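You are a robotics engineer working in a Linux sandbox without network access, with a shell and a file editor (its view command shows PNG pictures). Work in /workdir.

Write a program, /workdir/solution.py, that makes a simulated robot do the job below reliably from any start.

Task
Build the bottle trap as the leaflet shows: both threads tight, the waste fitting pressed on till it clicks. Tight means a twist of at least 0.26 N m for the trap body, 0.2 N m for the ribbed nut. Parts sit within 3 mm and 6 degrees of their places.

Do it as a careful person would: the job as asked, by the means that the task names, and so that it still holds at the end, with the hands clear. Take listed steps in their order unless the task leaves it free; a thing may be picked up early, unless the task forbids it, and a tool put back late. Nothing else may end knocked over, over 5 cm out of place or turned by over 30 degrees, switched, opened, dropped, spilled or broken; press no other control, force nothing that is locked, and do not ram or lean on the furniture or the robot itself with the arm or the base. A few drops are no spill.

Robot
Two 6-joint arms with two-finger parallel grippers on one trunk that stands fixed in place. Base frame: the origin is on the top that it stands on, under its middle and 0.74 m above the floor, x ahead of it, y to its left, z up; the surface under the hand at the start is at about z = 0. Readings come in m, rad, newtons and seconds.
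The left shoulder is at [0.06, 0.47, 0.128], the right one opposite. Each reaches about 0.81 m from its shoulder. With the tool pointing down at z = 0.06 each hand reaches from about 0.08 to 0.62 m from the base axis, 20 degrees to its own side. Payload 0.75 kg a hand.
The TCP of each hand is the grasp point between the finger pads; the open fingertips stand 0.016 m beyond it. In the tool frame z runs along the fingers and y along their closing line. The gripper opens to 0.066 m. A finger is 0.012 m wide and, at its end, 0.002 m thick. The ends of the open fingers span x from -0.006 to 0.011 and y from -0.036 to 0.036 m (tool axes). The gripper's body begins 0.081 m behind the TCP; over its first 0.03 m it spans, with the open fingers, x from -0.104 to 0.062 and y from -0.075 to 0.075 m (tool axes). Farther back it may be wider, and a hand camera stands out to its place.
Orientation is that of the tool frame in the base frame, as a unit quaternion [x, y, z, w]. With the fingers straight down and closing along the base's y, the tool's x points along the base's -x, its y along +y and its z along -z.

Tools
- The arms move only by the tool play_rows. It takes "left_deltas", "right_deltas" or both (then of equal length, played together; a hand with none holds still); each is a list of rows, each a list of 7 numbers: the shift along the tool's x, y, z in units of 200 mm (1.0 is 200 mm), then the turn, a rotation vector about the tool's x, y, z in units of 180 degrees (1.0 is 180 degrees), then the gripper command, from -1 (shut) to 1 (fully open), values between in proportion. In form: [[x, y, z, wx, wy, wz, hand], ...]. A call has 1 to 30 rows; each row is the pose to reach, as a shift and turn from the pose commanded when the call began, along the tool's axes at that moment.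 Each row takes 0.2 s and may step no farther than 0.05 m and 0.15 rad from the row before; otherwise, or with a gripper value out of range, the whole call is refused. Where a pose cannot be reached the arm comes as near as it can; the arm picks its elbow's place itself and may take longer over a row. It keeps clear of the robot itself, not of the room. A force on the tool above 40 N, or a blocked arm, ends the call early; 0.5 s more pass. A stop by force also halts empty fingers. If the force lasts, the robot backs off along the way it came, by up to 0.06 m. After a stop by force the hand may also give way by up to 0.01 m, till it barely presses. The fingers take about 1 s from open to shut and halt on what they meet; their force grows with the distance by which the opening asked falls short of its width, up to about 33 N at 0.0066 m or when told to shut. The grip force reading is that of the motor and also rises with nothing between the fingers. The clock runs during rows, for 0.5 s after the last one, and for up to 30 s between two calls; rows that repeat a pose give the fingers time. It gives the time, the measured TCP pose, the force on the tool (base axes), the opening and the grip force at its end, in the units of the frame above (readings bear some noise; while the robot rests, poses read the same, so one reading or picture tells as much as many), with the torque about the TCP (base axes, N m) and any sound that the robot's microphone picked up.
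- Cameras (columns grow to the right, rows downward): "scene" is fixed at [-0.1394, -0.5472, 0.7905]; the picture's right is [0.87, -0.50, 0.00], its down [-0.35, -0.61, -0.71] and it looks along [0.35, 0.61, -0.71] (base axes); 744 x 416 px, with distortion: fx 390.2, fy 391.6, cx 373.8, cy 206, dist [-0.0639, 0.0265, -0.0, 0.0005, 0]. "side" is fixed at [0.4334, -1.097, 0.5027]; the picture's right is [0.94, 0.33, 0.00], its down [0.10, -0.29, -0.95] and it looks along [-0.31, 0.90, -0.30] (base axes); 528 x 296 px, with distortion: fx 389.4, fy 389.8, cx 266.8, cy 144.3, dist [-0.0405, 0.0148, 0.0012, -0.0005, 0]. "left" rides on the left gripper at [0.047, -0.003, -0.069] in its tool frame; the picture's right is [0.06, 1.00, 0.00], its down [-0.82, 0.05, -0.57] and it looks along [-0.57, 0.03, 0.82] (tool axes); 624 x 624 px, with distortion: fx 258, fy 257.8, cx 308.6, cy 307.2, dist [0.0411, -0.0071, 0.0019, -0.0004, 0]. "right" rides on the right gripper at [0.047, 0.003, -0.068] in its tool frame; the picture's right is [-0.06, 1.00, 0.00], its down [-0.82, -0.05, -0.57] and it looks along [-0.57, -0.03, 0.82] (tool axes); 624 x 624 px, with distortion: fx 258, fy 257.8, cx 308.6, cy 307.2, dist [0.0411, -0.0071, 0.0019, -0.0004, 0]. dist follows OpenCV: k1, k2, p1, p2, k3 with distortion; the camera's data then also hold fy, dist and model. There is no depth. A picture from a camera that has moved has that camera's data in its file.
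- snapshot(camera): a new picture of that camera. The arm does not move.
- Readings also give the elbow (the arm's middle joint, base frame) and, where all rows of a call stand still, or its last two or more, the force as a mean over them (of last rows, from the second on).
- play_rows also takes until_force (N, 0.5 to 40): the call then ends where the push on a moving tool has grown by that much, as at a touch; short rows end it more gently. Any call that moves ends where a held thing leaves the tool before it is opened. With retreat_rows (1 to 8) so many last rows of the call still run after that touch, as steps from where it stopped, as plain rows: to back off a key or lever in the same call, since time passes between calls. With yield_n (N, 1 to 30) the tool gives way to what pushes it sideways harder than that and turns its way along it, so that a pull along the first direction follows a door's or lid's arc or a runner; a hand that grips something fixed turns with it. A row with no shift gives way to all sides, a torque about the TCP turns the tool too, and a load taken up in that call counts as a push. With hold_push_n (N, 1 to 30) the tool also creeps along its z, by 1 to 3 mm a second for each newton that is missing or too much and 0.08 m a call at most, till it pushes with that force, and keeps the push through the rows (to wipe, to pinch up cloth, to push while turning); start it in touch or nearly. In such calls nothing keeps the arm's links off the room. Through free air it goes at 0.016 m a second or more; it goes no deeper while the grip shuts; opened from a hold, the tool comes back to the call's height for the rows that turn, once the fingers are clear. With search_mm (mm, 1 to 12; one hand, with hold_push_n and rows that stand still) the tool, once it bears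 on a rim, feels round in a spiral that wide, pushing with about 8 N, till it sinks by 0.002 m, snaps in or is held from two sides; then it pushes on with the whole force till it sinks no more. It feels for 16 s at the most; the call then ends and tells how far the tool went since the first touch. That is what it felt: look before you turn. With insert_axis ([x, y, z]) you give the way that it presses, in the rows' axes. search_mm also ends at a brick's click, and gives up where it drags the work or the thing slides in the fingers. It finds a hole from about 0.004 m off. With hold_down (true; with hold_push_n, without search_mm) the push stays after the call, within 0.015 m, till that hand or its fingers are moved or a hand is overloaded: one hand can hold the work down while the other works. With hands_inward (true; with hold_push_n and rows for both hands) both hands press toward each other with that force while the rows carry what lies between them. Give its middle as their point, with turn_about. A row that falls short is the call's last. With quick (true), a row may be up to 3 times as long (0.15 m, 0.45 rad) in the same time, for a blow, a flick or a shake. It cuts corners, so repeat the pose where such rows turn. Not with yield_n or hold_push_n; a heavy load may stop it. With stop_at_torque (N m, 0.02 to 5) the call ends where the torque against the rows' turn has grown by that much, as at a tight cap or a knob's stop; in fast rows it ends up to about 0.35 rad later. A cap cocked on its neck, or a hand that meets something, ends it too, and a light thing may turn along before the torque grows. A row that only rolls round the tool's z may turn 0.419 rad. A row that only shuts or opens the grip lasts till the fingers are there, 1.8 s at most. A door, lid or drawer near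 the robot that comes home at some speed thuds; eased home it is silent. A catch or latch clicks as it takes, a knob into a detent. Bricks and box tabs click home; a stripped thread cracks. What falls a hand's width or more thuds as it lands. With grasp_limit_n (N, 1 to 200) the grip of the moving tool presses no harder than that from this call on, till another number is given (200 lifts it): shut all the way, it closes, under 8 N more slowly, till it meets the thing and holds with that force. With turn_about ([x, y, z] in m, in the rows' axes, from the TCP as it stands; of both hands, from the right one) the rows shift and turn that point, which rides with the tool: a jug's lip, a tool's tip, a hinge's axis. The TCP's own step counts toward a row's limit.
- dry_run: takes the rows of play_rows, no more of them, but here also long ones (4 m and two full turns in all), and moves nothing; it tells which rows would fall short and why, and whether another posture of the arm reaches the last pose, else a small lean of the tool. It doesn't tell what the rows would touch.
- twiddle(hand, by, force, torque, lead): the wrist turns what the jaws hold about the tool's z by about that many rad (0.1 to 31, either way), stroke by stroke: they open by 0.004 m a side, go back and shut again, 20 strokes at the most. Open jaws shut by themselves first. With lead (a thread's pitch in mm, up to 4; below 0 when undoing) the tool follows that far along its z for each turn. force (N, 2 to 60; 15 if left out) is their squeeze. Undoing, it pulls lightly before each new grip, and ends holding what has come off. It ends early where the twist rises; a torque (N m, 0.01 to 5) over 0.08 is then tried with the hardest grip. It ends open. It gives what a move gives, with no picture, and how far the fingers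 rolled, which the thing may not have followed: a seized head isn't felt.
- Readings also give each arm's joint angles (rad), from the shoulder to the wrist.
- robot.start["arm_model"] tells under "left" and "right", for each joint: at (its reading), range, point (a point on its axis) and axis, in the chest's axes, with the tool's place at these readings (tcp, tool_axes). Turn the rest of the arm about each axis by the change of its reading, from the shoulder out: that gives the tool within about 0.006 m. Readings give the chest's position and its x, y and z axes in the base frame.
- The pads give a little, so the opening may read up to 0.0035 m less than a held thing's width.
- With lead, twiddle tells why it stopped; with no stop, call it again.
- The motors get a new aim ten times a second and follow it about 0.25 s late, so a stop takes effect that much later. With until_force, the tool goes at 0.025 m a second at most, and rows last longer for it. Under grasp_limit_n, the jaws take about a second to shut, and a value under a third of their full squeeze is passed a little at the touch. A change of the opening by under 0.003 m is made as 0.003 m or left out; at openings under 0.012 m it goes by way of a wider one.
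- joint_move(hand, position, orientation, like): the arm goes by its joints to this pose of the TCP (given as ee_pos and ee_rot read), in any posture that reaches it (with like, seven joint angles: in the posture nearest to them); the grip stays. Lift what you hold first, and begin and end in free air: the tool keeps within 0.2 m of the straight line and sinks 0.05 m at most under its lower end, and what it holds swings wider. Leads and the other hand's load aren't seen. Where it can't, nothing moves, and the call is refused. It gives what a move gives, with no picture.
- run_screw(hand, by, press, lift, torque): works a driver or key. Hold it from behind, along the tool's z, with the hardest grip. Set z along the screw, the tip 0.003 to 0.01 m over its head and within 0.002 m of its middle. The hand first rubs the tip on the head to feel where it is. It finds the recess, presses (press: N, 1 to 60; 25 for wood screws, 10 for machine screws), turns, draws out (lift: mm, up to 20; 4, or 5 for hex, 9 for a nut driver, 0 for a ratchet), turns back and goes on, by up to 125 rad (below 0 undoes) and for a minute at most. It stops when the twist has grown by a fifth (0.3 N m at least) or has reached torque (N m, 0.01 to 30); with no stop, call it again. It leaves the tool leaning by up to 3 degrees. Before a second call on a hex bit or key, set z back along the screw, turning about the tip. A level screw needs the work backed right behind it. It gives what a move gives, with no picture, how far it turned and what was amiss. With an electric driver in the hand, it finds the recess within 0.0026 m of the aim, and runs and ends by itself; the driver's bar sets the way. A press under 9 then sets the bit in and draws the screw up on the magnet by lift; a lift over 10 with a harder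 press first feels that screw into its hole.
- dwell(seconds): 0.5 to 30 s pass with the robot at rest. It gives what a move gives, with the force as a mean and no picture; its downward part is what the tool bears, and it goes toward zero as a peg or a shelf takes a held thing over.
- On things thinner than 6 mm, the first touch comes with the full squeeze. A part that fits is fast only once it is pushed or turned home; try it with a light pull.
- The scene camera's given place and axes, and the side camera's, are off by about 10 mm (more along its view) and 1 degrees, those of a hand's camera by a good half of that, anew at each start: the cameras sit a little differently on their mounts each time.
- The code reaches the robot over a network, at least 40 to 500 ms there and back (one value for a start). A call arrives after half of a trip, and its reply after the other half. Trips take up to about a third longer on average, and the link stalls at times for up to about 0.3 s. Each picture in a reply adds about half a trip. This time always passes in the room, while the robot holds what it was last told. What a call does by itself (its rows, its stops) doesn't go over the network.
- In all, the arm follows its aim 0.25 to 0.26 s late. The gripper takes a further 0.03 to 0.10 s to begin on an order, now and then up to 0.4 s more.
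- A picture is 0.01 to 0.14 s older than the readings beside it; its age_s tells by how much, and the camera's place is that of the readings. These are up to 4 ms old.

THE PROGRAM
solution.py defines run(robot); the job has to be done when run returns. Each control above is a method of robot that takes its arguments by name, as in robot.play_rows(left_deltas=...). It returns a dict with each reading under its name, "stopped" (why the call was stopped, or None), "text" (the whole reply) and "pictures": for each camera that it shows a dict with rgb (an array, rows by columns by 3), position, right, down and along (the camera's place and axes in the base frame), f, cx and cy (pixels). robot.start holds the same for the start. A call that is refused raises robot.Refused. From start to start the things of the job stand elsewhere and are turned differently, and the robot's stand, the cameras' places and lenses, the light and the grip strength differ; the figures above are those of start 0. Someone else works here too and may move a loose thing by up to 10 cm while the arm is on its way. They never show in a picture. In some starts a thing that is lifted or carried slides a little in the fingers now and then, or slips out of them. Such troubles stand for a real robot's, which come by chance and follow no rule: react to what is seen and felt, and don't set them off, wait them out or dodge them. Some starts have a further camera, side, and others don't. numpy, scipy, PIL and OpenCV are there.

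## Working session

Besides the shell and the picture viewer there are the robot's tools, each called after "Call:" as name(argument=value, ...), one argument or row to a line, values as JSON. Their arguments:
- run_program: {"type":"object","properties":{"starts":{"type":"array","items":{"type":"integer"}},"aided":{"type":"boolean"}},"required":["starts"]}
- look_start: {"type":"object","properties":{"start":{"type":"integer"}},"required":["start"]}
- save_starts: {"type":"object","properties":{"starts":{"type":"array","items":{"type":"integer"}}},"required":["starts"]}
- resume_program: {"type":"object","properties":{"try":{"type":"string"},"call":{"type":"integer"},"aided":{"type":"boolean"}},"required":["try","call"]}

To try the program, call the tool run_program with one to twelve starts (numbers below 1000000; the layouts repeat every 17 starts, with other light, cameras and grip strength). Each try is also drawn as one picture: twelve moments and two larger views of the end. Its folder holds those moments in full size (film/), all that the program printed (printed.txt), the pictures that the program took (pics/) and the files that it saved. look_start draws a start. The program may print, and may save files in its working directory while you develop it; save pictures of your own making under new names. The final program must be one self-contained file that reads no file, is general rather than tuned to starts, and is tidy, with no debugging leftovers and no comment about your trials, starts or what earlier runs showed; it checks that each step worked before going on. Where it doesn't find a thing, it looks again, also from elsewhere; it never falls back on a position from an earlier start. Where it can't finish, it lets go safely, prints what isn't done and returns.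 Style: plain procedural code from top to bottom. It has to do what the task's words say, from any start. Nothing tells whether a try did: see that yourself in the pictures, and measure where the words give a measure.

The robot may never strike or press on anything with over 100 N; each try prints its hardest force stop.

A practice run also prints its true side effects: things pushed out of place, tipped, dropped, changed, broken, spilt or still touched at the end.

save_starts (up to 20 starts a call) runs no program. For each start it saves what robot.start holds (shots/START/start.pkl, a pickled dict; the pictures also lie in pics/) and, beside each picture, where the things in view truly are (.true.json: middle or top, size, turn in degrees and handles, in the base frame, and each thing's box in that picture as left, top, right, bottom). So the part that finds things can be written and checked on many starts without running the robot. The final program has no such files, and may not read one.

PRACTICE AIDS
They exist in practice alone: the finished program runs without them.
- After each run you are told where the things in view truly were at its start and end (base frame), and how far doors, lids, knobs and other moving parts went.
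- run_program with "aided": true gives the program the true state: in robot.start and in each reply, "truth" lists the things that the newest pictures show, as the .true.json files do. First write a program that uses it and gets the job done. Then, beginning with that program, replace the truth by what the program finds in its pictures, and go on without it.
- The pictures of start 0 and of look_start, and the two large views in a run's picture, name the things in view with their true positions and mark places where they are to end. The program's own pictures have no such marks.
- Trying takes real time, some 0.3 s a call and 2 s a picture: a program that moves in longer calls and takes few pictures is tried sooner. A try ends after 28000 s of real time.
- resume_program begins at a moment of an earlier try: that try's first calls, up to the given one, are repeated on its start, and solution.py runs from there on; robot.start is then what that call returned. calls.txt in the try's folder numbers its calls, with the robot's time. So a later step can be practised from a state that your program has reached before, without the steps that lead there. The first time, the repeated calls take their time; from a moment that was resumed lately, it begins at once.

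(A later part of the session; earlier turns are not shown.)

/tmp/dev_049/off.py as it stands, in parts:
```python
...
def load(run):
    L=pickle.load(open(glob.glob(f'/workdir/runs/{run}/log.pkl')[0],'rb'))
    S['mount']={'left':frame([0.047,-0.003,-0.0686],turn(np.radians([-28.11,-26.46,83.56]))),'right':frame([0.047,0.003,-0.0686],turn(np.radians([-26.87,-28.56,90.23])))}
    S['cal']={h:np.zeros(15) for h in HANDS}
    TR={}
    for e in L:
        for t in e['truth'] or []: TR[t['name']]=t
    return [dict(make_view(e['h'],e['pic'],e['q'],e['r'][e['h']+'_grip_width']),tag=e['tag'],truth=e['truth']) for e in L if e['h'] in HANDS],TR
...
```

Call:
run_program(
  starts=[61,62,63,64,65,66,67,68,70,71,73,76],
  aided=true,
)

```text
start 61: the program ran to its end; ended at 1275 s after 704 calls; force stops 0; side effects: none; picture: runs/051_start61/film.png
truly, at the start (base frame, m): sediment cup middle [0.1, 0.007, 0.024], turned -85.0 degrees; sealing ring middle [0.036, 0.223, 0.014], turned -105.0 degrees; dip tube middle [0.046, 0.304, 0.067], turned -55.0 degrees; rubber washer middle [0.066, -0.201, 0.015], turned -91.0 degrees; waste strainer middle [0.152, -0.294, 0.021], turned 180.0 degrees; trap body middle [0.147, 0.274, 0.031], turned 91.0 degrees; ribbed nut middle [0.242, -0.311, 0.017], turned 23.0 degrees; waste fitting middle [0.239, -0.19, 0.027], turned -32.0 degrees; trap leaflet middle [0.425, 0.081, 0.133], turned -84.0 degrees; trap parts tray middle [0.104, 0.205, 0.009], turned -105.0 degrees; waste parts tray middle [0.135, -0.247, 0.007], turned -91.0 degrees
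truly, at the end (base frame, m): sediment cup middle [0.164, -0.001, 0.024], turned -176.0 degrees; sealing ring middle [0.164, -0.001, 0.038], turned -105.0 degrees; dip tube middle [0.164, -0.002, 0.111], turned -104.0 degrees; rubber washer middle [0.163, -0.002, 0.124], turned -134.0 degrees; waste strainer middle [0.164, -0.002, 0.198], turned 105.0 degrees; trap body middle [0.17, -0.013, 0.079], turned -63.0 degrees; ribbed nut middle [0.164, -0.001, 0.119], turned 24.0 degrees; waste fitting middle [0.164, -0.002, 0.174], turned -105.0 degrees; waste parts tray middle [0.135, -0.247, 0.007], turned -91.0 degrees; trap parts tray middle [0.104, 0.205, 0.009], turned -105.0 degrees
The bottle trap is built.
cpu 103

start 62: the program ran to its end; ended at 1548 s after 857 calls; force stops 0; side effects: none; picture: runs/051_start62/film.png
truly, at the start (base frame, m): sediment cup middle [0.129, 0.036, 0.024], turned -97.0 degrees; sealing ring middle [0.057, 0.231, 0.014], turned -77.0 degrees; dip tube middle [0.169, 0.199, 0.067], turned -171.0 degrees; rubber washer middle [0.075, -0.192, 0.015], turned -95.0 degrees; waste strainer middle [0.19, -0.308, 0.021], turned -57.0 degrees; trap body middle [0.174, 0.311, 0.029], turned 40.0 degrees; ribbed nut middle [0.066, -0.299, 0.017], turned -62.0 degrees; waste fitting middle [0.217, -0.213, 0.027], turned -79.0 degrees; trap leaflet middle [0.411, -0.079, 0.133], turned -86.0 degrees; waste parts tray middle [0.141, -0.243, 0.007], turned -95.0 degrees
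truly, at the end (base frame, m): sediment cup middle [0.165, 0.0, 0.024], turned 178.0 degrees; sealing ring middle [0.164, 0.001, 0.038], turned -66.0 degrees; dip tube middle [0.165, 0.0, 0.111], turned -86.0 degrees; rubber washer middle [0.165, 0.0, 0.124], turned 125.0 degrees; waste strainer middle [0.165, 0.001, 0.198], turned -120.0 degrees; trap body middle [0.166, -0.013, 0.079], turned -83.0 degrees; ribbed nut middle [0.165, 0.0, 0.119], turned 180.0 degrees; waste fitting middle [0.165, 0.0, 0.174], turned -152.0 degrees; waste parts tray middle [0.141, -0.243, 0.007], turned -95.0 degrees; trap parts tray middle [0.126, 0.246, 0.009], turned -77.0 degrees
Trouble: the cup is not where it was
Trouble: the right arm was stopped: stopped in row 9 (right hand): the held thing left the tool; the
The bottle trap is built.
cpu 107

start 63: the program ran to its end; ended at 1817 s after 969 calls; force stops 0; side effects: none; picture: runs/051_start63/film.png
truly, at the start (base frame, m): sediment cup middle [0.13, 0.019, 0.024], turned -114.0 degrees; sealing ring middle [0.093, 0.255, 0.014], turned -84.0 degrees; dip tube middle [0.174, 0.189, 0.067], turned -5.0 degrees; rubber washer middle [0.035, -0.174, 0.015], turned -97.0 degrees; waste strainer middle [0.156, -0.266, 0.021], turned 39.0 degrees; trap body middle [0.175, 0.336, 0.031], turned 114.0 degrees; ribbed nut middle [0.035, -0.26, 0.017], turned -97.0 degrees; waste fitting middle [0.119, -0.158, 0.027], turned 124.0 degrees; trap parts tray middle [0.163, 0.262, 0.009], turned -84.0 degrees; waste parts tray middle [0.099, -0.227, 0.007], turned -97.0 degrees; trap leaflet middle [0.449, 0.012, 0.133], turned -89.0 degrees
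truly, at the end (base frame, m): sediment cup middle [0.171, 0.001, 0.024], turned -166.0 degrees; sealing ring middle [0.171, 0.0, 0.038], turned -115.0 degrees; dip tube middle [0.17, 0.001, 0.111], turned 59.0 degrees; rubber washer middle [0.17, 0.0, 0.124], turned -153.0 degrees; waste strainer middle [0.17, 0.001, 0.198], turned -44.0 degrees; trap body middle [0.175, -0.012, 0.079], turned -71.0 degrees; ribbed nut middle [0.171, 0.001, 0.118], turned 127.0 degrees; waste fitting middle [0.17, 0.001, 0.174], turned 31.0 degrees; trap parts tray middle [0.163, 0.262, 0.009], turned -84.0 degrees; waste parts tray middle [0.1, -0.227, 0.007], turned -97.0 degrees
Trouble: the right arm was stopped: stopped in row 7 (right hand): the held thing left the tool; the
Trouble: the right arm was stopped: stopped in row 7 (right hand): the held thing left the tool; the
Trouble: the washer is not where it was
Trouble: the fingers did not meet the washer
Trouble: the fingers did not meet the washer
The bottle trap is built.
cpu 105

start 64: the program ran to its end; ended at 1356 s after 817 calls; force stops 0; side effects: none; picture: runs/051_start64/film.png
truly, at the start (base frame, m): sediment cup middle [0.191, 0.017, 0.024], turned 108.0 degrees; sealing ring middle [0.28, -0.26, 0.014], turned 85.0 degrees; dip tube middle [0.258, -0.195, 0.067], turned 89.0 degrees; rubber washer middle [0.218, 0.205, 0.015], turned 87.0 degrees; waste strainer middle [0.106, 0.296, 0.021], turned 60.0 degrees; trap body middle [0.16, -0.277, 0.029], turned -43.0 degrees; ribbed nut middle [0.198, 0.308, 0.017], turned 90.0 degrees; waste fitting middle [0.136, 0.221, 0.027], turned 179.0 degrees; waste parts tray middle [0.15, 0.253, 0.007], turned 87.0 degrees;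 trap parts tray middle [0.21, -0.255, 0.009], turned 85.0 degrees
truly, at the end (base frame, m): sediment cup middle [0.156, -0.003, 0.024], turned 118.0 degrees; dip tube middle [0.155, -0.002, 0.11], turned 25.0 degrees; waste strainer middle [0.155, -0.002, 0.198], turned 145.0 degrees; trap body middle [0.157, 0.01, 0.079], turned 86.0 degrees; ribbed nut middle [0.156, -0.003, 0.118], turned 149.0 degrees; waste fitting middle [0.155, -0.002, 0.174], turned -97.0 degrees; trap parts tray middle [0.21, -0.255, 0.009], turned 85.0 degrees; waste parts tray middle [0.15, 0.253, 0.007], turned 87.0 degrees
Trouble: something beside the ring has been moved
Trouble: something beside the ring has been moved
Trouble: the fingers did not meet the washer
The bottle trap is built.
cpu 94

start 65: the program ran to its end; ended at 435 s after 228 calls; force stops 0; side effects: none; picture: runs/051_start65/film.png
truly, at the start (base frame, m): sediment cup middle [0.108, 0.023, 0.024], turned -95.0 degrees; sealing ring middle [0.049, 0.209, 0.014], turned -65.0 degrees; dip tube middle [0.201, 0.276, 0.067], turned 33.0 degrees; rubber washer middle [0.03, -0.186, 0.015], turned -80.0 degrees; waste strainer middle [0.12, -0.273, 0.021], turned 14.0 degrees; trap body middle [0.124, 0.274, 0.043], turned -65.0 degrees; ribbed nut middle [0.054, -0.268, 0.017], turned -80.0 degrees; waste fitting middle [0.221, -0.231, 0.027], turned 15.0 degrees; trap leaflet middle [0.46, 0.03, 0.133], turned -88.0 degrees; waste parts tray middle [0.106, -0.218, 0.007], turned -80.0 degrees; trap parts tray middle [0.113, 0.239, 0.009], turned -65.0 degrees
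truly, at the end (base frame, m): sediment cup middle [0.162, 0.002, 0.024], turned -109.0 degrees; sealing ring middle [0.165, -0.022, 0.028], turned 7.0 degrees; dip tube middle [0.201, 0.276, 0.067], turned 33.0 degrees; rubber washer middle [0.03, -0.186, 0.015], turned -80.0 degrees; waste strainer middle [0.12, -0.273, 0.021], turned 14.0 degrees; trap body middle [0.124, 0.274, 0.043], turned -65.0 degrees; ribbed nut middle [0.054, -0.268, 0.017], turned -80.0 degrees; waste fitting middle [0.221, -0.231, 0.027], turned 15.0 degrees; trap parts tray middle [0.113, 0.239, 0.009], turned -65.0 degrees; waste parts tray middle [0.106, -0.218, 0.007], turned -80.0 degrees
Trouble: the cup is not where it was
Trouble: the left arm was stopped: stopped in row 7 (left hand): the held thing left the tool; the c
Trouble: the right hand cannot get at the ring
Trouble: the right hand cannot get at the ring
Trouble: the right hand cannot get at the ring
Trouble: the right hand cannot get at the ring
Not done: the sealing ring, the trap body, the dip tube, the washer, the ribbed nut, the waste fitti
cpu 58

start 66: the program ran to its end; ended at 1557 s after 936 calls; force stops 0; side effects: none; picture: runs/051_start66/film.png
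truly, at the start (base frame, m): sediment cup middle [0.12, 0.002, 0.024], turned -109.0 degrees; sealing ring middle [0.055, 0.229, 0.014], turned -73.0 degrees; dip tube middle [0.212, 0.321, 0.067], turned -62.0 degrees; rubber washer middle [0.066, -0.195, 0.015], turned -102.0 degrees; waste strainer middle [0.205, -0.323, 0.021], turned -146.0 degrees; trap body middle [0.139, 0.282, 0.043], turned -73.0 degrees; ribbed nut middle [0.106, -0.269, 0.017], turned 163.0 degrees; waste fitting middle [0.219, -0.231, 0.027], turned -15.0 degrees; waste parts tray middle [0.125, -0.254, 0.007], turned -102.0 degrees; trap parts tray middle [0.123, 0.249, 0.009], turned -73.0 degrees; trap leaflet middle [0.412, 0.055, 0.133], turned -88.0 degrees
truly, at the end (base frame, m): sediment cup middle [0.159, -0.001, 0.024], turned -48.0 degrees; sealing ring middle [0.159, -0.001, 0.038], turned 65.0 degrees; dip tube middle [0.159, -0.001, 0.11], turned -5.0 degrees; rubber washer middle [0.159, -0.001, 0.124], turned 175.0 degrees; waste strainer middle [0.159, -0.001, 0.198], turned 161.0 degrees; trap body middle [0.161, -0.014, 0.079], turned -81.0 degrees; ribbed nut middle [0.159, -0.001, 0.118], turned 53.0 degrees; waste fitting middle [0.159, -0.001, 0.174], turned -78.0 degrees; waste parts tray middle [0.125, -0.254, 0.007], turned -102.0 degrees; trap parts tray middle [0.123, 0.249, 0.009], turned -73.0 degrees
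Trouble: the cup is not where it was
Trouble: the right arm was stopped: stopped in row 6 (right hand): the held thing left the tool; the
Trouble: the right arm was stopped: stopped in row 4 (right hand): the held thing left the tool; the
Trouble: the right arm was stopped: stopped in row 7 (right hand): the held thing left the tool; the
The bottle trap is built.
cpu 102

start 67: the program ran to its end; ended at 1449 s after 793 calls; force stops 0; side effects: none; picture: runs/051_start67/film.png
truly, at the start (base frame, m): sediment cup middle [0.128, 0.032, 0.024], turned -86.0 degrees; sealing ring middle [0.033, 0.25, 0.014], turned -96.0 degrees; dip tube middle [0.211, 0.203, 0.067], turned -21.0 degrees; rubber washer middle [0.04, -0.177, 0.015], turned -88.0 degrees; waste strainer middle [0.167, -0.263, 0.021], turned -88.0 degrees; trap body middle [0.131, 0.267, 0.043], turned -96.0 degrees; ribbed nut middle [0.018, -0.296, 0.017], turned -131.0 degrees; waste fitting middle [0.22, -0.148, 0.027], turned 151.0 degrees; trap leaflet middle [0.441, 0.082, 0.133], turned -81.0 degrees; trap parts tray middle [0.103, 0.243, 0.009], turned -96.0 degrees; waste parts tray middle [0.111, -0.22, 0.007], turned -88.0 degrees
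truly, at the end (base frame, m): sediment cup middle [0.166, -0.001, 0.024], turned -11.0 degrees; sealing ring middle [0.166, -0.001, 0.038], turned -114.0 degrees; dip tube middle [0.166, -0.001, 0.111], turned 62.0 degrees; rubber washer middle [0.166, -0.001, 0.124], turned 120.0 degrees; waste strainer middle [0.166, 0.0, 0.198], turned -157.0 degrees; trap body middle [0.17, -0.013, 0.079], turned -72.0 degrees; ribbed nut middle [0.166, -0.001, 0.119], turned 90.0 degrees; waste fitting middle [0.166, -0.001, 0.174], turned 78.0 degrees; trap parts tray middle [0.103, 0.243, 0.009], turned -96.0 degrees; waste parts tray middle [0.111, -0.22, 0.007], turned -88.0 degrees
Trouble: the fingers did not meet the washer
Trouble: the right arm was stopped: stopped in row 8 (right hand): the held thing left the tool; the
The bottle trap is built.
cpu 83

start 68: the program ran to its end; ended at 927 s after 516 calls; force stops 0; side effects: none; picture: runs/051_start68/film.png
truly, at the start (base frame, m): sediment cup middle [0.134, 0.017, 0.024], turned -98.0 degrees; sealing ring middle [0.096, 0.225, 0.014], turned -82.0 degrees; dip tube middle [0.245, 0.207, 0.067], turned -82.0 degrees; rubber washer middle [0.055, -0.188, 0.015], turned -82.0 degrees; waste strainer middle [0.192, -0.259, 0.021], turned -82.0 degrees; trap body middle [0.237, 0.322, 0.031], turned 144.0 degrees; ribbed nut middle [0.107, -0.266, 0.017], turned -85.0 degrees; waste fitting middle [0.221, -0.172, 0.027], turned 136.0 degrees; trap leaflet middle [0.467, 0.053, 0.133], turned -86.0 degrees; trap parts tray middle [0.165, 0.235, 0.009], turned -82.0 degrees; waste parts tray middle [0.131, -0.222, 0.007], turned -82.0 degrees
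truly, at the end (base frame, m): sediment cup middle [0.129, 0.012, 0.03], turned 163.0 degrees; sealing ring middle [0.125, -0.001, 0.03], turned -55.0 degrees; dip tube middle [0.107, -0.073, 0.035], turned -10.0 degrees; rubber washer middle [0.092, -0.034, 0.004], turned 105.0 degrees; waste strainer middle [0.192, -0.259, 0.021], turned -82.0 degrees; trap body middle [0.128, -0.045, 0.029], turned -16.0 degrees; ribbed nut middle [0.107, -0.266, 0.017], turned -85.0 degrees; waste fitting middle [0.221, -0.172, 0.027], turned 136.0 degrees; trap parts tray middle [0.165, 0.235, 0.009], turned -82.0 degrees; waste parts tray middle [0.131, -0.222, 0.007], turned -82.0 degrees
Trouble: the right arm was stopped: stopped in row 7 (right hand): the held thing left the tool; the
Trouble: the right arm was stopped: stopped in row 6 (right hand): the held thing left the tool; the
Trouble: the stack is not where it was
Trouble: list index out of range
Trouble: 'stack'
Trouble: 'stack'
Trouble: 'stack'
Not done: the washer, the ribbed nut, the waste fitting, the strainer, the last check
cpu 82

start 70: the program ran to its end; ended at 1382 s after 779 calls; force stops 1, the hardest at 43 N; side effects: none; picture: runs/051_start70/film.png
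truly, at the start (base frame, m): sediment cup middle [0.132, 0.015, 0.024], turned -74.0 degrees; sealing ring middle [0.088, 0.186, 0.014], turned -62.0 degrees; dip tube middle [0.011, 0.236, 0.067], turned -120.0 degrees; rubber washer middle [0.053, -0.191, 0.015], turned -81.0 degrees; waste strainer middle [0.191, -0.26, 0.021], turned -81.0 degrees; trap body middle [0.16, 0.254, 0.043], turned -62.0 degrees; ribbed nut middle [0.044, -0.303, 0.017], turned 54.0 degrees; waste fitting middle [0.152, -0.178, 0.027], turned -46.0 degrees; trap parts tray middle [0.15, 0.219, 0.009], turned -62.0 degrees
truly, at the end (base frame, m): sediment cup middle [0.153, 0.002, 0.024], turned -45.0 degrees; sealing ring middle [0.154, 0.002, 0.038], turned 12.0 degrees; dip tube middle [0.153, 0.003, 0.111], turned -5.0 degrees; rubber washer middle [0.153, 0.002, 0.124], turned 107.0 degrees; waste strainer middle [0.153, 0.003, 0.198], turned -152.0 degrees; trap body middle [0.159, -0.01, 0.079], turned -63.0 degrees; ribbed nut middle [0.153, 0.002, 0.119], turned -38.0 degrees; waste fitting middle [0.153, 0.003, 0.174], turned -125.0 degrees; waste parts tray middle [0.13, -0.224, 0.007], turned -81.0 degrees; trap parts tray middle [0.15, 0.219, 0.009], turned -62.0 degrees
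Trouble: the cup is not where it was
Trouble: the fingers did not meet the washer
Trouble: the right arm was stopped: stopped in row 10 (right hand): the force on the tool passed its
The bottle trap is built.
cpu 84

start 71: the program ran to its end; ended at 1403 s after 801 calls; force stops 0; side effects: none; picture: runs/051_start71/film.png
truly, at the start (base frame, m): sediment cup middle [0.106, -0.006, 0.024], turned -86.0 degrees; sealing ring middle [0.061, 0.189, 0.014], turned -80.0 degrees; dip tube middle [0.171, 0.171, 0.067], turned -161.0 degrees; rubber washer middle [0.066, -0.211, 0.015], turned -92.0 degrees; waste strainer middle [0.188, -0.305, 0.021], turned -92.0 degrees; trap body middle [0.223, 0.265, 0.029], turned 82.0 degrees; ribbed nut middle [0.153, -0.24, 0.017], turned 167.0 degrees; waste fitting middle [0.244, -0.23, 0.027], turned -68.0 degrees; waste parts tray middle [0.134, -0.258, 0.007], turned -92.0 degrees; trap parts tray middle [0.13, 0.201, 0.009], turned -80.0 degrees
truly, at the end (base frame, m): sediment cup middle [0.168, -0.002, 0.024], turned 70.0 degrees; sealing ring middle [0.167, -0.001, 0.038], turned 124.0 degrees; dip tube middle [0.167, -0.002, 0.111], turned -85.0 degrees; rubber washer middle [0.167, -0.002, 0.124], turned 119.0 degrees; waste strainer middle [0.167, -0.001, 0.198], turned -149.0 degrees; trap body middle [0.169, -0.015, 0.079], turned -86.0 degrees; ribbed nut middle [0.168, -0.002, 0.119], turned -12.0 degrees; waste fitting middle [0.167, -0.002, 0.174], turned -127.0 degrees; waste parts tray middle [0.134, -0.258, 0.007], turned -92.0 degrees; trap parts tray middle [0.13, 0.201, 0.009], turned -81.0 degrees
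Trouble: the left arm was stopped: stopped in row 5 (left hand): the held thing left the tool; the c
Trouble: the left hand does not get to its place
The bottle trap is built.
cpu 91

start 73: the program ran to its end; ended at 1241 s after 692 calls; force stops 0; side effects: none; picture: runs/051_start73/film.png
truly, at the start (base frame, m): sediment cup middle [0.101, 0.011, 0.024], turned -77.0 degrees; sealing ring middle [0.04, 0.226, 0.014], turned -84.0 degrees; dip tube middle [0.213, 0.241, 0.067], turned -133.0 degrees; rubber washer middle [0.084, -0.204, 0.015], turned -75.0 degrees; waste strainer middle [0.248, -0.213, 0.021], turned -100.0 degrees; trap body middle [0.132, 0.262, 0.043], turned -84.0 degrees; ribbed nut middle [0.123, -0.297, 0.017], turned -86.0 degrees; waste fitting middle [0.158, -0.183, 0.027], turned 138.0 degrees; trap leaflet middle [0.482, 0.052, 0.133], turned -77.0 degrees; waste parts tray middle [0.164, -0.229, 0.007], turned -75.0 degrees; trap parts tray middle [0.11, 0.233, 0.009], turned -84.0 degrees
truly, at the end (base frame, m): sediment cup middle [0.167, 0.002, 0.024], turned -89.0 degrees; sealing ring middle [0.167, 0.002, 0.038], turned -16.0 degrees; dip tube middle [0.166, 0.002, 0.111], turned -63.0 degrees; rubber washer middle [0.166, 0.002, 0.124], turned -124.0 degrees; waste strainer middle [0.167, 0.003, 0.198], turned -165.0 degrees; trap body middle [0.171, -0.01, 0.079], turned -71.0 degrees; ribbed nut middle [0.167, 0.002, 0.119], turned 169.0 degrees; waste fitting middle [0.166, 0.002, 0.174], turned 56.0 degrees; waste parts tray middle [0.164, -0.229, 0.007], turned -75.0 degrees; trap parts tray middle [0.11, 0.233, 0.009], turned -84.0 degrees
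Trouble: the left arm was stopped: stopped in row 6 (left hand): the held thing left the tool; the c
The bottle trap is built.
cpu 77

start 76: the program ran to its end; ended at 832 s after 458 calls; force stops 0; side effects: none; picture: runs/051_start76/film.png
truly, at the start (base frame, m): sediment cup middle [0.183, -0.007, 0.024], turned 97.0 degrees; sealing ring middle [0.21, -0.285, 0.014], turned 64.0 degrees; dip tube middle [0.125, -0.174, 0.067], turned -27.0 degrees; rubber washer middle [0.251, 0.246, 0.015], turned 103.0 degrees; waste strainer middle [0.126, 0.32, 0.021], turned 168.0 degrees; trap body middle [0.054, -0.246, 0.029], turned 133.0 degrees; ribbed nut middle [0.222, 0.326, 0.017], turned 103.0 degrees; waste fitting middle [0.077, 0.202, 0.027], turned -129.0 degrees; waste parts tray middle [0.172, 0.274, 0.007], turned 103.0 degrees; trap parts tray middle [0.147, -0.254, 0.009], turned 64.0 degrees
truly, at the end (base frame, m): sediment cup middle [0.101, -0.065, 0.024], turned 59.0 degrees; sealing ring middle [0.1, -0.064, 0.038], turned 115.0 degrees; dip tube middle [0.201, -0.22, 0.025], turned -40.0 degrees; rubber washer middle [0.251, 0.246, 0.015], turned 103.0 degrees; waste strainer middle [0.126, 0.32, 0.021], turned 168.0 degrees; trap body middle [0.104, -0.052, 0.079], turned 74.0 degrees; ribbed nut middle [0.222, 0.326, 0.017], turned 103.0 degrees; waste fitting middle [0.077, 0.202, 0.027], turned -129.0 degrees; waste parts tray middle [0.172, 0.274, 0.007], turned 103.0 degrees; trap parts tray middle [0.147, -0.254, 0.009], turned 64.0 degrees
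Trouble: the stack is not where it was
Trouble: list index out of range
Trouble: 'stack'
Trouble: 'stack'
Trouble: 'stack'
Trouble: 'stack'
Not done: the dip tube, the washer, the ribbed nut, the waste fitting, the strainer, the last check
cpu 80
```

```bash
cd /workdir; for s in 61 62 63 64 65 66 67 68 70 71 73 76; do echo "== $s"; grep -A1 "^Trouble" runs/051_start$s/log.txt | grep -v "^--" | paste - - | sed 's/(the readings.*measured one//; s/; the commanded pose is now the measured one//' | cut -c1-220; done
```

```text
== 61
== 62
Trouble: the cup is not where it was	      at place_cup > shift > grasp > sight > need call 145
Trouble: the right arm was stopped: stopped in row 9 (right hand): the held thing left the tool	      at <lambda> > drop_in > bring > insert > line > follow > play call 553
== 63
Trouble: the right arm was stopped: stopped in row 7 (right hand): the held thing left the tool	      at <lambda> > drop_in > bring > insert > line > follow > play call 460
Trouble: the right arm was stopped: stopped in row 7 (right hand): the held thing left the tool	      at <lambda> > drop_in > bring > insert > offer > travel > swing > follow > play call 514
Trouble: the washer is not where it was	      at <lambda> > drop_in > bring > grasp > sight > need call 555
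Trouble: the fingers did not meet the washer	      at <lambda> > drop_in > bring > grasp > need call 614
Trouble: the fingers did not meet the washer	      at <lambda> > drop_in > bring > grasp > need call 653
== 64
Trouble: something beside the ring has been moved	      at <lambda> > drop_in > bring > grasp > need call 178
Trouble: something beside the ring has been moved	      at <lambda> > drop_in > bring > grasp > need call 216
Trouble: the fingers did not meet the washer	      at <lambda> > drop_in > bring > grasp > need call 513
== 65
Trouble: the cup is not where it was	      at place_cup > shift > grasp > sight > need call 109
Trouble: the left arm was stopped: stopped in row 7 (left hand): the held thing left the tool	      at <lambda> > drop_in > bring > insert > offer > travel > swing > follow > play call 197
Trouble: the right hand cannot get at the ring	      at <lambda> > drop_in > bring > make_ready > shift > grasp > need call 228
Trouble: the right hand cannot get at the ring	      at <lambda> > drop_in > bring > make_ready > shift > grasp > need call 228
Trouble: the right hand cannot get at the ring	      at <lambda> > drop_in > bring > make_ready > shift > grasp > need call 228
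Trouble: the right hand cannot get at the ring	      at <lambda> > drop_in > bring > make_ready > shift > grasp > need call 228
== 66
Trouble: the cup is not where it was	      at place_cup > shift > grasp > sight > need call 145
Trouble: the right arm was stopped: stopped in row 6 (right hand): the held thing left the tool	      at <lambda> > drop_in > bring > insert > line > follow > play call 485
Trouble: the right arm was stopped: stopped in row 4 (right hand): the held thing left the tool	      at <lambda> > drop_in > bring > insert > line > follow > play call 557
Trouble: the right arm was stopped: stopped in row 7 (right hand): the held thing left the tool	      at <lambda> > drop_in > bring > insert > line > follow > play call 635
== 67
Trouble: the fingers did not meet the washer	      at <lambda> > drop_in > bring > grasp > need call 417
Trouble: the right arm was stopped: stopped in row 8 (right hand): the held thing left the tool	      at <lambda> > drop_in > bring > insert > line > follow > play call 468
== 68
Trouble: the right arm was stopped: stopped in row 7 (right hand): the held thing left the tool	      at <lambda> > drop_in > bring > insert > line > follow > play call 454
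Trouble: the right arm was stopped: stopped in row 6 (right hand): the held thing left the tool	      at back_off > set_down > travel > swing > follow > play call 460
Trouble: the stack is not where it was	      at <lambda> > drop_in > bring > steady > need call 488
Trouble: list index out of range	      at <lambda> > drop_in > recover > seek > tell > TT call 516
Trouble: 'stack'	      at <lambda> > drop_in > recover > on_stack call 516
Trouble: 'stack'	      at <lambda> > drop_in > recover > on_stack call 516
Trouble: 'stack'	      at <lambda> > drop_in > recover > on_stack call 516
== 70
Trouble: the cup is not where it was	      at place_cup > shift > grasp > sight > need call 143
Trouble: the fingers did not meet the washer	      at <lambda> > drop_in > bring > grasp > need call 450
Trouble: the right arm was stopped: stopped in row 10 (right hand): the force on the tool passed its limit at 43 N 	      at screw_on_nut > bring > grasp > line > follow > play call 528
== 71
Trouble: the left arm was stopped: stopped in row 5 (left hand): the held thing left the tool	      at screw_on_body > bring > insert > offer > travel > line > follow > play call 235
Trouble: the left hand does not get to its place	      at <lambda> > drop_in > bring > insert > offer > settle call 449
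== 73
Trouble: the left arm was stopped: stopped in row 6 (left hand): the held thing left the tool	      at <lambda> > drop_in > bring > insert > offer > travel > swing > follow > play call 161
== 76
Trouble: the stack is not where it was	      at <lambda> > drop_in > bring > insert > offer > sight > need call 423
Trouble: list index out of range	      at <lambda> > drop_in > recover > seek > tell > TT call 458
Trouble: 'stack'	      at <lambda> > drop_in > recover > on_stack call 458
Trouble: 'stack'	      at <lambda> > drop_in > recover > on_stack call 458
Trouble: 'stack'	      at <lambda> > drop_in > recover > on_stack call 458
Trouble: 'stack'	      at <lambda> > drop_in > recover > on_stack call 458
```

```bash
cd /workdir; for s in 62 63 66 68; do echo "== $s"; sed -n '/CHECKPOINT 4/,/CHECKPOINT 5/p' runs/051_start$s/log.txt | grep -v "TRUTH \(cup\|tube\)\|side\|steady\|^Trouble\|   ! " | cut -c1-160 | head -60; done
```

```text
== 62
CHECKPOINT 4 call 507 sim 917 14:52:07
   grip right washer yaw 53 z [ 0.  0. -1.] pitch 0 cost 1.9 None
   grip right washer yaw 53 z [ 0.  0. -1.] pitch 0 cost 1.9 None
   sight washer [  74.9 -192.9   10.9] moved [ 0.1 -0.  -0.4] tilt [0. 0.] 0.82
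   sight washer [  74.8 -192.8   10.8] moved [-0.1  0.1 -0.1] tilt [0. 0.] 0.82
#535 973s shut right p [  72.7 -190.2   27.7] z [0.2 0.4] q5 -0.91 F [0.2, 3.0, -0.3] T [-0.09, -0.08, 0.04] w 0.0364 g 2.2
   squeeze 0.96   held washer [ 2.8  0.1 17.2] tilt [-0.  -0.2] moved [-0.2  0.   0.4] w 0.0364 0.8
   squeeze 0.96   held washer [ 2.7  0.1 17.3] tilt [-0.  -0.2] moved [-0.1  0.   0.1] w 0.0364 0.74
   sight stack [165.6  -1.2   0.2] moved [ 0.3 -2.1  0.1] tilt [-0.3  0. ] 0.65
   TRUTH washer [0.165, 0.0, 0.18] yaw 113.0 tilt 0 [0.177, 0.183] 
   entered 0.9 43.6
      at <lambda> > drop_in > bring > insert > line > follow > play call 553
   place washer [ 125. -240.    4.] -20 cost -9.4
   squeeze 0.96   held washer [-7.7  0.1 13.2] tilt [24.9 -0.2] moved [-10.4   0.   -4.1] w 0.0332 0.27
   grip right washer yaw -24 z [-0.  0. -1.] pitch 0 cost 9.8 None
   grip right washer yaw -24 z [-0.  0. -1.] pitch 0 cost 9.8 None
   sight washer [ 126.4 -242.2    3.6] moved [ 1.9  0.2 -0.4] tilt [0. 0.] 0.78
   sight washer [ 126.6 -242.2    3.3] moved [ 0.2  0.1 -0.3] tilt [0. 0.] 0.8
#603 1108s shut right p [ 129.1 -238.4   20.8] z [-0.5  0.2] q5 0.39 F [-0.6, -2.1, 0.1] T [0.26, -0.13, 0.02] w 0.0364 g 0.9
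   squeeze 0.96   held washer [ 4.5 -0.1 17. ] tilt [0.2 0.3] moved [0.6 0.  0.1] w 0.0364 0.8
   squeeze 0.96   held washer [ 4.5 -0.1 17.1] tilt [0.2 0.3] moved [-0.  0.  0.] w 0.0362 0.73
   sight stack [165.1  -2.    0. ] moved [-0.6 -0.8 -0.2] tilt [-0.4  0.2] 0.64
   TRUTH washer [0.165, 0.0, 0.179] yaw 127.0 tilt 1 [0.175, 0.182] 
   entered -2.6 40.2
   rests -1.4
#619 1137s  right p [169.2  -2.3 138.3] z [ 0.3 -0.3] q5 1.57 F [0.7, -0.1, -2.6] T [0.06, 0.07, 0.05] w 0.0374 g 3.5
   sight stack [165.7  -2.2  -0.1] moved [ 0.7 -0.2 -0.1] tilt [-0.7  0.3] 0.67
   gauge washer [164.7  -1.7 119.2] moved [ 0.4 -0.2 -1.4] 0.68 True
   TRUTH washer [0.165, 0.0, 0.124] yaw 124.0 tilt 0 [0.121, 0.127] 
CHECKPOINT 5 call 628 sim 1153 14:58:32
== 63
CHECKPOINT 4 call 418 sim 784 14:50:03
   grip right washer yaw -66 z [ 0.  0. -1.] pitch 0 cost 4.3 None
   grip right washer yaw -66 z [ 0.  0. -1.] pitch 0 cost 4.3 None
   sight washer [  31.5 -176.    12.2] moved [ 0.4  0.2 -0.6] tilt [0. 0.] 0.79
   sight washer [  31.6 -175.8   11.8] moved [ 0.1  0.2 -0.4] tilt [0. 0.] 0.8
#443 835s shut right p [  34.5 -174.2   26.2] z [ 0.1 -0.1] q5 1.11 F [1.1, -2.9, 3.1] T [0.3, 0.02, -0.02] w 0.0365 g 0.7
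   squeeze 0.96   held washer [ 3.   0.  15.6] tilt [ 0.2 -0. ] moved [-0.8  0.  -0.8] w 0.0365 0.74
   squeeze 0.98   held washer [ 2.9  0.  15.7] tilt [ 0.2 -0. ] moved [-0.2  0.   0.1] w 0.0365 0.66
   sight stack [164.9  -0.8  -0. ] moved [ 0.4 -0.9 -0.2] tilt [0.5 0. ] 0.58
   TRUTH washer [0.167, 0.003, 0.181] yaw -140.0 tilt 0 [0.178, 0.184] 
   entered -0.4 42.4
      at <lambda> > drop_in > bring > insert > line > follow > play call 460
   place washer [ 185. -200.    4.] 40 cost -1.8
   squeeze 1.0   held washer [-5.8  0.  14.3] tilt [24.5 -0. ] moved [-8.7  0.  -1.4] w 0.0331 0.23
   grip right washer yaw 45 z [ 0.  0. -1.] pitch 0 cost 22.3 None
   grip right washer yaw 45 z [ 0.  0. -1.] pitch 0 cost 22.3 None
   sight washer [ 186.8 -200.     3.5] moved [ 2.1  1.3 -0.5] tilt [0. 0.] 0.79
   sight washer [ 187.1 -199.8    3.1] moved [ 0.2  0.2 -0.4] tilt [0. 0.] 0.75
#508 964s shut right p [ 186.4 -196.    20.3] z [0.1 0.2] q5 -0.82 F [-0.4, 0.8, 0.1] T [0.12, -0.12, 0.04] w 0.0362 g 0.6
   squeeze 0.96   held washer [ 4.   0.  17.2] tilt [-0.1 -0.1] moved [0.3 0.  0.3] w 0.0362 0.71
      at <lambda> > drop_in > bring > insert > offer > travel > swing > follow > play call 514
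   place washer [ 185. -200.    4.] 40 cost -2.5
   squeeze 0.92   held washer [ 5.3  0.  17.2] tilt [-0.1 -0.1] moved [1.3 0.  0. ] w 0.0 0.0
   grip right washer yaw 45 z [ 0.  0. -1.] pitch 0 cost 22.8 None
   grip right washer yaw 45 z [ 0.  0. -1.] pitch 0 cost 22.8 None
   sight washer [ 183.  -209.5    4. ] moved [-0.9 -7.6 -0. ] tilt [0. 0.] 0.12
      at <lambda> > drop_in > bring > grasp > sight > need call 555
  sought washer [ 168.  -233.2    3.6] 1.0 0.86 6
   TRUTH washer [0.173, -0.23, 0.007] yaw -98.0 tilt 0 [0.004, 0.01] 
   grip right washer yaw 15 z [ 0.  0. -1.] pitch 0 cost 21.3 None
   grip right washer yaw 15 z [ 0.  0. -1.] pitch 0 cost 21.3 None
   sight washer [ 168.1 -233.4    3.3] moved [ 0.1 -0.2 -0.3] tilt [0. 0.] 0.75
   sight washer [ 168.2 -232.8    2.9] moved [ 0.1  0.5 -0.4] tilt [0. 0.] 0.73
#614 1174s shut right p [ 166.5 -229.2   19.4] z [-0.4  0. ] q5 -0.28 F [-1.8, 2.0, 11.0] T [-0.29, 0.57, 0.12] w 0.0597 g 1.7
      at <lambda> > drop_in > bring > grasp > need call 614
   grip right washer yaw 15 z [ 0.  0. -1.] pitch 0 cost 33.1 None
   grip right washer yaw 15 z [ 0.  0. -1.] pitch 0 cost 33.1 None
   sight washer [ 168.5 -232.9    2.8] moved [ 0.3 -0.  -0.1] tilt [0. 0.] 0.74
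   sight washer [ 168.7 -232.7    2.7] moved [ 0.2  0.1 -0.1] tilt [0. 0.] 0.76
#653 1254s shut right p [ 169.3 -228.2   20.1] z [-0.  -0.7] q5 -0.28 F [-2.3, -3.6, 0.3] T [0.32, -0.2, 0.03] w 0.0331 g 3.9
      at <lambda> > drop_in > bring > grasp > need call 653
   grip right washer yaw -25 z [ 0.  0. -1.] pitch 0 cost 37.8 None
   grip right washer yaw -25 z [ 0.  0. -1.] pitch 0 cost 37.8 None
   sight washer [ 168.9 -232.9    2.6] moved [ 0.2 -0.1 -0.1] tilt [0. 0.] 0.81
   sight washer [ 168.8 -233.     2.4] moved [-0.1 -0.1 -0.2] tilt [0. 0.] 0.79
#698 1344s shut right p [ 172.6 -229.8   20.4] z [-0.4 -1. ] q5 0.4 F [-3.2, -5.3, 0.0] T [0.27, -0.22, 0.02] w 0.0362 g 0.7
   squeeze 0.98   held washer [ 3.7  0.2 18.3] tilt [ 1.  -0.6] moved [0.2 0.  0.5] w 0.0362 0.77
   squeeze 0.98   held washer [ 3.6  0.2 18.5] tilt [ 1.  -0.6] moved [-0.1  0.   0.2] w 0.0362 0.69
   sight stack [169.4  -4.5  -0.2] moved [ 4.5 -3.7 -0.1] tilt [0.3 0.1] 0.56
   TRUTH washer [0.17, 0.0, 0.181] yaw -152.0 tilt 1 [0.178, 0.185] 
   entered 0.3 43.0
   rests -0.4
#718 1381s  right p [173.7  -5.9 140.3] z [-1.7 -0.6] q5 1.52 F [5.8, 21.3, 2.7] T [-0.3, 0.14, 0.01] w 0.0374 g 3.3
   sight stack [169.6  -3.8  -0.2] moved [0.2 0.6 0. ] tilt [ 0.2 -0.2] 0.68
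   gauge washer [170.1  -4.5 116.4] moved [ 0.1 -0.2 -4.2] 0.72 True
   TRUTH washer [0.172, -0.001, 0.124] yaw -148.0 tilt 0 [0.121, 0.127] 
CHECKPOINT 5 call 727 sim 1397 15:04:26
== 66
CHECKPOINT 4 call 438 sim 730 14:49:54
   grip right washer yaw 43 z [ 0.  0. -1.] pitch 0 cost 1.5 None
   grip right washer yaw 43 z [ 0.  0. -1.] pitch 0 cost 1.5 None
   sight washer [  74.4 -196.5   12.1] moved [ 0.1 -0.4 -0.3] tilt [0. 0.] 0.77
   sight washer [  74.4 -196.6   11.6] moved [ 0.  -0.  -0.5] tilt [0. 0.] 0.74
#468 783s shut right p [  72.2 -193.5   28.5] z [ 0.3 -0.2] q5 -0.75 F [0.4, -2.7, -0.4] T [0.3, 0.02, 0.02] w 0.0366 g 1.2
   squeeze 0.96   held washer [ 3.2  0.  17. ] tilt [ 0.3 -0.1] moved [-0.3  0.   0.4] w 0.0366 0.72
   squeeze 0.96   held washer [ 3.   0.  17.3] tilt [ 0.3 -0.1] moved [-0.2  0.   0.3] w 0.0366 0.61
   sight stack [164.7  -1.2  -0.2] moved [ 1.1 -0.9 -0.3] tilt [-0.3  0.1] 0.51
   TRUTH washer [0.155, 0.0, 0.18] yaw 115.0 tilt 0 [0.177, 0.183] 
   entered -0.0 42.7
      at <lambda> > drop_in > bring > insert > line > follow > play call 485
   place washer [ 245. -120.    0.] 100 cost -11.2
   squeeze 1.0   held washer [-3.6  0.  14.1] tilt [ 7.8 -0.1] moved [-6.6  0.  -3.1] w 0.0334 0.28
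   grip right washer yaw 28 z [ 0.  0. -1.] pitch 0 cost 10.0 None
   grip right washer yaw 28 z [ 0.  0. -1.] pitch 0 cost 10.0 None
   sight washer [ 244.1 -121.2    0. ] moved [-0.5 -0.8  0. ] tilt [0. 0.] 0.77
   sight washer [ 243.8 -121.3    0.2] moved [-0.3 -0.1  0.2] tilt [0. 0.] 0.77
#543 921s shut right p [ 243.8 -117.3   17.6] z [-0.2  0.6] q5 -0.49 F [1.8, 4.9, -0.6] T [-0.31, 0.13, 0.03] w 0.0365 g 1.1
   squeeze 0.96   held washer [ 3.9 -0.1 17.8] tilt [-0.5  0.3] moved [-0.3  0.   0.3] w 0.0365 0.67
   squeeze 0.96   held washer [ 3.8 -0.1 17.9] tilt [-0.5  0.3] moved [-0.1  0.   0.2] w 0.0365 0.59
   sight stack [165.2  -1.6  -0.5] moved [ 0.4 -0.4 -0.3] tilt [-0.2  0.1] 0.52
   TRUTH washer [0.156, 0.0, 0.181] yaw -166.0 tilt 0 [0.178, 0.184] 
   entered 0.3 43.0
      at <lambda> > drop_in > bring > insert > line > follow > play call 557
   place washer [ 245. -120.    0.] 20 cost -12.1
   squeeze 0.98   held washer [ 1.  -0.1 17.9] tilt [-0.5  0.3] moved [-2.8  0.  -0.1] w 0.0362 0.3
   grip right washer yaw 28 z [ 0.  0. -1.] pitch 0 cost 10.0 None
   grip right washer yaw 28 z [ 0.  0. -1.] pitch 0 cost 10.0 None
   sight washer [ 248.3 -119.4    0. ] moved [3.6 1.  0. ] tilt [0. 0.] 0.75
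   sight washer [ 248.3 -119.4   -0. ] moved [-0.   0.1 -0.1] tilt [0. 0.] 0.78
#614 1045s shut right p [ 248.7 -115.    17.9] z [-0.3 -0. ] q5 -0.5 F [-1.5, -0.9, -0.4] T [0.19, -0.15, 0.03] w 0.0364 g 0.7
   squeeze 0.96   held washer [ 3.9 -0.1 17.9] tilt [0.1 0.4] moved [-0.2  0.   0.4] w 0.0364 0.68
   squeeze 0.96   held washer [ 3.8 -0.1 18.1] tilt [0.1 0.4] moved [-0.1  0.   0.1] w 0.0364 0.61
   sight stack [166.3  -2.4  -0.6] moved [ 1.1 -0.8 -0.1] tilt [-0.3 -0. ] 0.54
   TRUTH washer [0.157, -0.002, 0.18] yaw -167.0 tilt 0 [0.177, 0.183] 
   entered -2.0 40.7
      at <lambda> > drop_in > bring > insert > line > follow > play call 635
   place washer [ 245. -120.    0.] 20 cost -10.6
   squeeze 1.0   held washer [ 0.2 -0.1 18. ] tilt [0.1 0.4] moved [-3.6  0.  -0. ] w 0.0334 0.0
   grip right washer yaw 28 z [ 0.  0. -1.] pitch 0 cost 10.0 None
   grip right washer yaw 28 z [ 0.  0. -1.] pitch 0 cost 10.0 None
   sight washer [ 242.1 -116.8    0.1] moved [-1.4  3.6  0.1] tilt [0. 0.] 0.75
   sight washer [ 242.4 -117.1    0.3] moved [ 0.3 -0.4  0.1] tilt [0. 0.] 0.77
#686 1174s shut right p [ 242.8 -113.3   17.6] z [ 0.2 -0.1] q5 -0.49 F [0.5, 1.3, -0.7] T [-0.15, 0.11, -0.07] w 0.0362 g 1.4
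   squeeze 0.96   held washer [ 3.4  0.1 17.4] tilt [ 0.2 -0.2] moved [-0.3  0.   0.3] w 0.0362 0.65
   squeeze 0.96   held washer [ 3.3  0.1 17.6] tilt [ 0.2 -0.2] moved [-0.1  0.   0.1] w 0.0362 0.6
   sight stack [167.4  -2.3  -0.8] moved [ 1.1  0.1 -0.2] tilt [-0.2  0.1] 0.53
   TRUTH washer [0.158, -0.001, 0.18] yaw 174.0 tilt 0 [0.177, 0.183] 
   entered 0.2 42.9
   rests 0.6
#701 1198s  right p [170.   -3.5 139.9] z [ 0.  -0.2] q5 1.55 F [4.3, 23.4, 3.4] T [-0.36, 0.18, -0.03] w 0.0382 g 3.6
   sight stack [167.7  -3.3  -0.6] moved [ 0.2 -1.   0.1] tilt [-0.4  0.3] 0.6
   gauge washer [166.6  -2.9 117. ] moved [-0.2 -0.2 -3. ] 0.72 True
   TRUTH washer [0.158, -0.002, 0.124] yaw 175.0 tilt 0 [0.121, 0.127] 
CHECKPOINT 5 call 710 sim 1214 15:03:05
== 68
CHECKPOINT 4 call 412 sim 728 14:49:28
   grip right washer yaw -51 z [ 0.  0. -1.] pitch 0 cost 1.8 None
   grip right washer yaw -51 z [ 0.  0. -1.] pitch 0 cost 1.8 None
   sight washer [  56.7 -187.2   13.5] moved [ 0.1  0.5 -0.6] tilt [0. 0.] 0.75
   sight washer [  56.7 -187.    12.9] moved [-0.1  0.2 -0.6] tilt [0. 0.] 0.77
#438 777s shut right p [  58.9 -184.7   28.1] z [-0.1 -0.1] q5 0.9 F [0.5, -0.9, 3.7] T [0.25, -0.01, -0.01] w 0.0337 g 3.7
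   squeeze 0.88   held washer [ 2.5  0.  16.5] tilt [-0. -0.] moved [-1.3  0.  -0.2] w 0.0337 0.64
   squeeze 0.92   held washer [ 0.7  0.  19. ] tilt [ 5.9 -0. ] moved [-1.7  0.   2.5] w 0.0337 0.67
   sight stack [163.6  -0.8  -0.3] moved [-1.3 -1.2 -0. ] tilt [-0.3  0.3] 0.35
   TRUTH washer [0.159, 0.0, 0.182] yaw -134.0 tilt 5 [0.177, 0.188] 
   entered -0.0 42.7
      at <lambda> > drop_in > bring > insert > line > follow > play call 454
   place washer [ 125. -180.    4.] -40 cost -10.2
      at back_off > set_down > travel > swing > follow > play call 460
   place washer [ 125. -180.    4.] -40 cost -10.2
   squeeze 1.0   held washer [ 3.4  0.  19. ] tilt [ 5.9 -0. ] moved [2.6 0.  0. ] w 0.0 0.0
   grip right washer yaw -27 z [ 0.  0. -1.] pitch 0 cost 10.0 None
  sought stack [134.5  35.7  28.7] 0.08 0.73 5
      at <lambda> > drop_in > recover > seek > tell > TT call 516
      at <lambda> > drop_in > recover > on_stack call 516
      at <lambda> > drop_in > recover > on_stack call 516
      at <lambda> > drop_in > recover > on_stack call 516
Not done: the washer, the ribbed nut, the waste fitting, the strainer, the last check
cpu 82
```

```bash
cd /workdir; cat > /tmp/m1.py <<'E'
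import pickle,numpy as np,cv2
from PIL import Image
ims=[]
for run,n in (('051_start62',553),('051_start63',460),('051_start66',485),('051_start66',557),('051_start66',635),('051_start67',468)):
    L,s=pickle.load(open(f'/workdir/runs/{run}/log.pkl','rb'))
    a=[v for v in L if v['n']<n][-1]; b=[v for v in L if v['n']>n][0]
    col=[]
    for v in (a,b):
        im=np.ascontiguousarray(v['rgb'][200:440,210:410]); im=cv2.resize(im,None,fx=1.3,fy=1.3,interpolation=cv2.INTER_CUBIC); cv2.putText(im,f"{run[-2:]} {v['n']}",(3,15),0,0.5,(0,255,0)); col.append(im)
    ims.append(np.vstack(col))
Image.fromarray(np.hstack(ims)).save('/tmp/m1.png')
E
python3 /tmp/m1.py; for s in 61 64 67 70 71 73; do echo "== $s"; sed -n '/CHECKPOINT 4/,/CHECKPOINT 5/p' runs/051_start$s/log.txt | grep "shut\|entered\|rests\| at \|held" | cut -c1-150; done
```

```text
== 61
#431 801s shut right p [  72.3 -197.4   28. ] z [-0.1 -0.2] q5 1.06 F [0.1, 2.0, 0.9] T [-0.31, 0.09, -0.03] w 0.0364 g 1.4
   squeeze 0.94   held washer [ 4.6  0.1 16.4] tilt [ 0.3 -0.3] moved [0.7 0.  0.2] w 0.0364 0.71
   squeeze 0.96   held washer [ 4.3  0.1 16.9] tilt [ 0.3 -0.3] moved [-0.3  0.   0.5] w 0.0364 0.63
   entered -0.2 42.5
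   rests 0.7
== 64
#513 859s shut left p [228.3 202.4  28.6] z [ 4.3 -2.6] q5 -0.38 F [-1.4, 0.2, 0.1] T [-0.12, -0.07, 0.03] w 0.0325 g 4.3
      at <lambda> > drop_in > bring > grasp > need call 513
#549 928s shut left p [229.8 204.4  28.9] z [ 1.  -1.1] q5 -0.82 F [1.6, -1.7, -0.5] T [0.2, 0.19, 0.02] w 0.0346 g 1.6
   squeeze 0.92   held washer [ 3.5  0.1 17.8] tilt [ 0.3 -0.2] moved [0.  0.  0.5] w 0.0346 0.75
   squeeze 0.92   held washer [ 3.4  0.1 18.2] tilt [ 0.3 -0.2] moved [-0.1  0.   0.4] w 0.0346 0.8
   entered -2.6 40.1
   rests -1.0
== 67
#417 762s shut right p [  45.6 -176.1   28.8] z [-0.1  0.4] q5 0.87 F [1.2, 4.0, -0.3] T [-0.25, 0.08, -0.01] w 0.0332 g 3.6
      at <lambda> > drop_in > bring > grasp > need call 417
#451 834s shut right p [  39.6 -177.6   26.9] z [-0.1 -0.2] q5 -1.03 F [0.2, -2.1, 4.3] T [-0.11, -0.09, 0.05] w 0.0365 g 1.2
   squeeze 0.96   held washer [ 2.  -0.  15.6] tilt [0.1 0.1] moved [-1.1  0.  -0.7] w 0.0365 0.69
   squeeze 0.96   held washer [ 2.  -0.  15.4] tilt [0.1 0.1] moved [ 0.   0.  -0.2] w 0.0365 0.61
   entered -0.8 41.9
   ! 468 play_rows stopped in row 8 (right hand): the held thing left the tool; the commanded pose is now the measured one
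Trouble: the right arm was stopped: stopped in row 8 (right hand): the held thing left the tool; the commanded pose is now the measured one
      at <lambda> > drop_in > bring > insert > line > follow > play call 468
   squeeze 0.96   held washer [-5.6 -0.  11.7] tilt [19.   0.1] moved [-7.6  0.  -3.8] w 0.0348 0.0
#524 981s shut right p [ 104.1 -194.6   21.4] z [1.  0.2] q5 -0.03 F [-0.3, 2.6, 0.1] T [-0.27, -0.02, 0.05] w 0.0338 g 3.2
   squeeze 0.9   held washer [ 5.4  0.3 17.5] tilt [-0.1 -0.9] moved [1.  0.  0.2] w 0.0338 0.7
   squeeze 0.9   held washer [ 5.4  0.3 17.5] tilt [-0.1 -0.9] moved [0.  0.  0.1] w 0.0338 0.62
   entered -0.0 42.7
   rests 0.9
== 70
#450 800s shut right p [  64.9 -191.7   26.1] z [ 0.1 -0.1] q5 0.83 F [-0.4, -4.1, 2.9] T [0.45, -0.03, -0.01] w 0.0331 g 4.5
      at <lambda> > drop_in > bring > grasp > need call 450
#486 876s shut right p [  58.3 -192.2   28.1] z [ 0.  -0.3] q5 -1.25 F [0.4, 1.9, -0.1] T [-0.01, 0.04, -0.03] w 0.0365 g 1.5
   squeeze 0.96   held washer [ 3.4 -0.1 16.5] tilt [0.2 0.4] moved [0.1 0.  0.2] w 0.0365 0.72
   squeeze 0.96   held washer [ 3.4 -0.1 16.7] tilt [0.2 0.4] moved [-0.1  0.   0.2] w 0.0365 0.71
   entered -2.2 40.5
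   rests -1.2
== 71
#533 943s shut right p [  57.6 -208.3   27.1] z [-0.2 -0.2] q5 -0.91 F [-1.3, -1.9, 3.0] T [0.29, 0.0, -0.03] w 0.0364 g 1.5
   squeeze 0.98   held washer [ 2.7 -0.  16.5] tilt [-0.2  0. ] moved [-0.4  0.  -0.5] w 0.0364 0.63
   squeeze 0.98   held washer [ 2.7 -0.  16.2] tilt [-0.2  0. ] moved [ 0.   0.  -0.3] w 0.0364 0.61
   entered -0.8 41.9
   rests 0.9
== 73
#432 789s shut right p [  85.5 -204.3   27.1] z [ 0.  -0.2] q5 0.79 F [1.9, 1.1, 5.6] T [-0.4, 0.13, -0.07] w 0.036 g 1.7
   squeeze 0.96   held washer [ 3.3  0.  15.8] tilt [ 0. -0.] moved [-0.5  0.  -0.2] w 0.036 0.64
   squeeze 0.96   held washer [ 3.2  0.  16. ] tilt [ 0. -0.] moved [-0.1  0.   0.2] w 0.036 0.57
   entered -3.1 39.6
   rests 0.2
```

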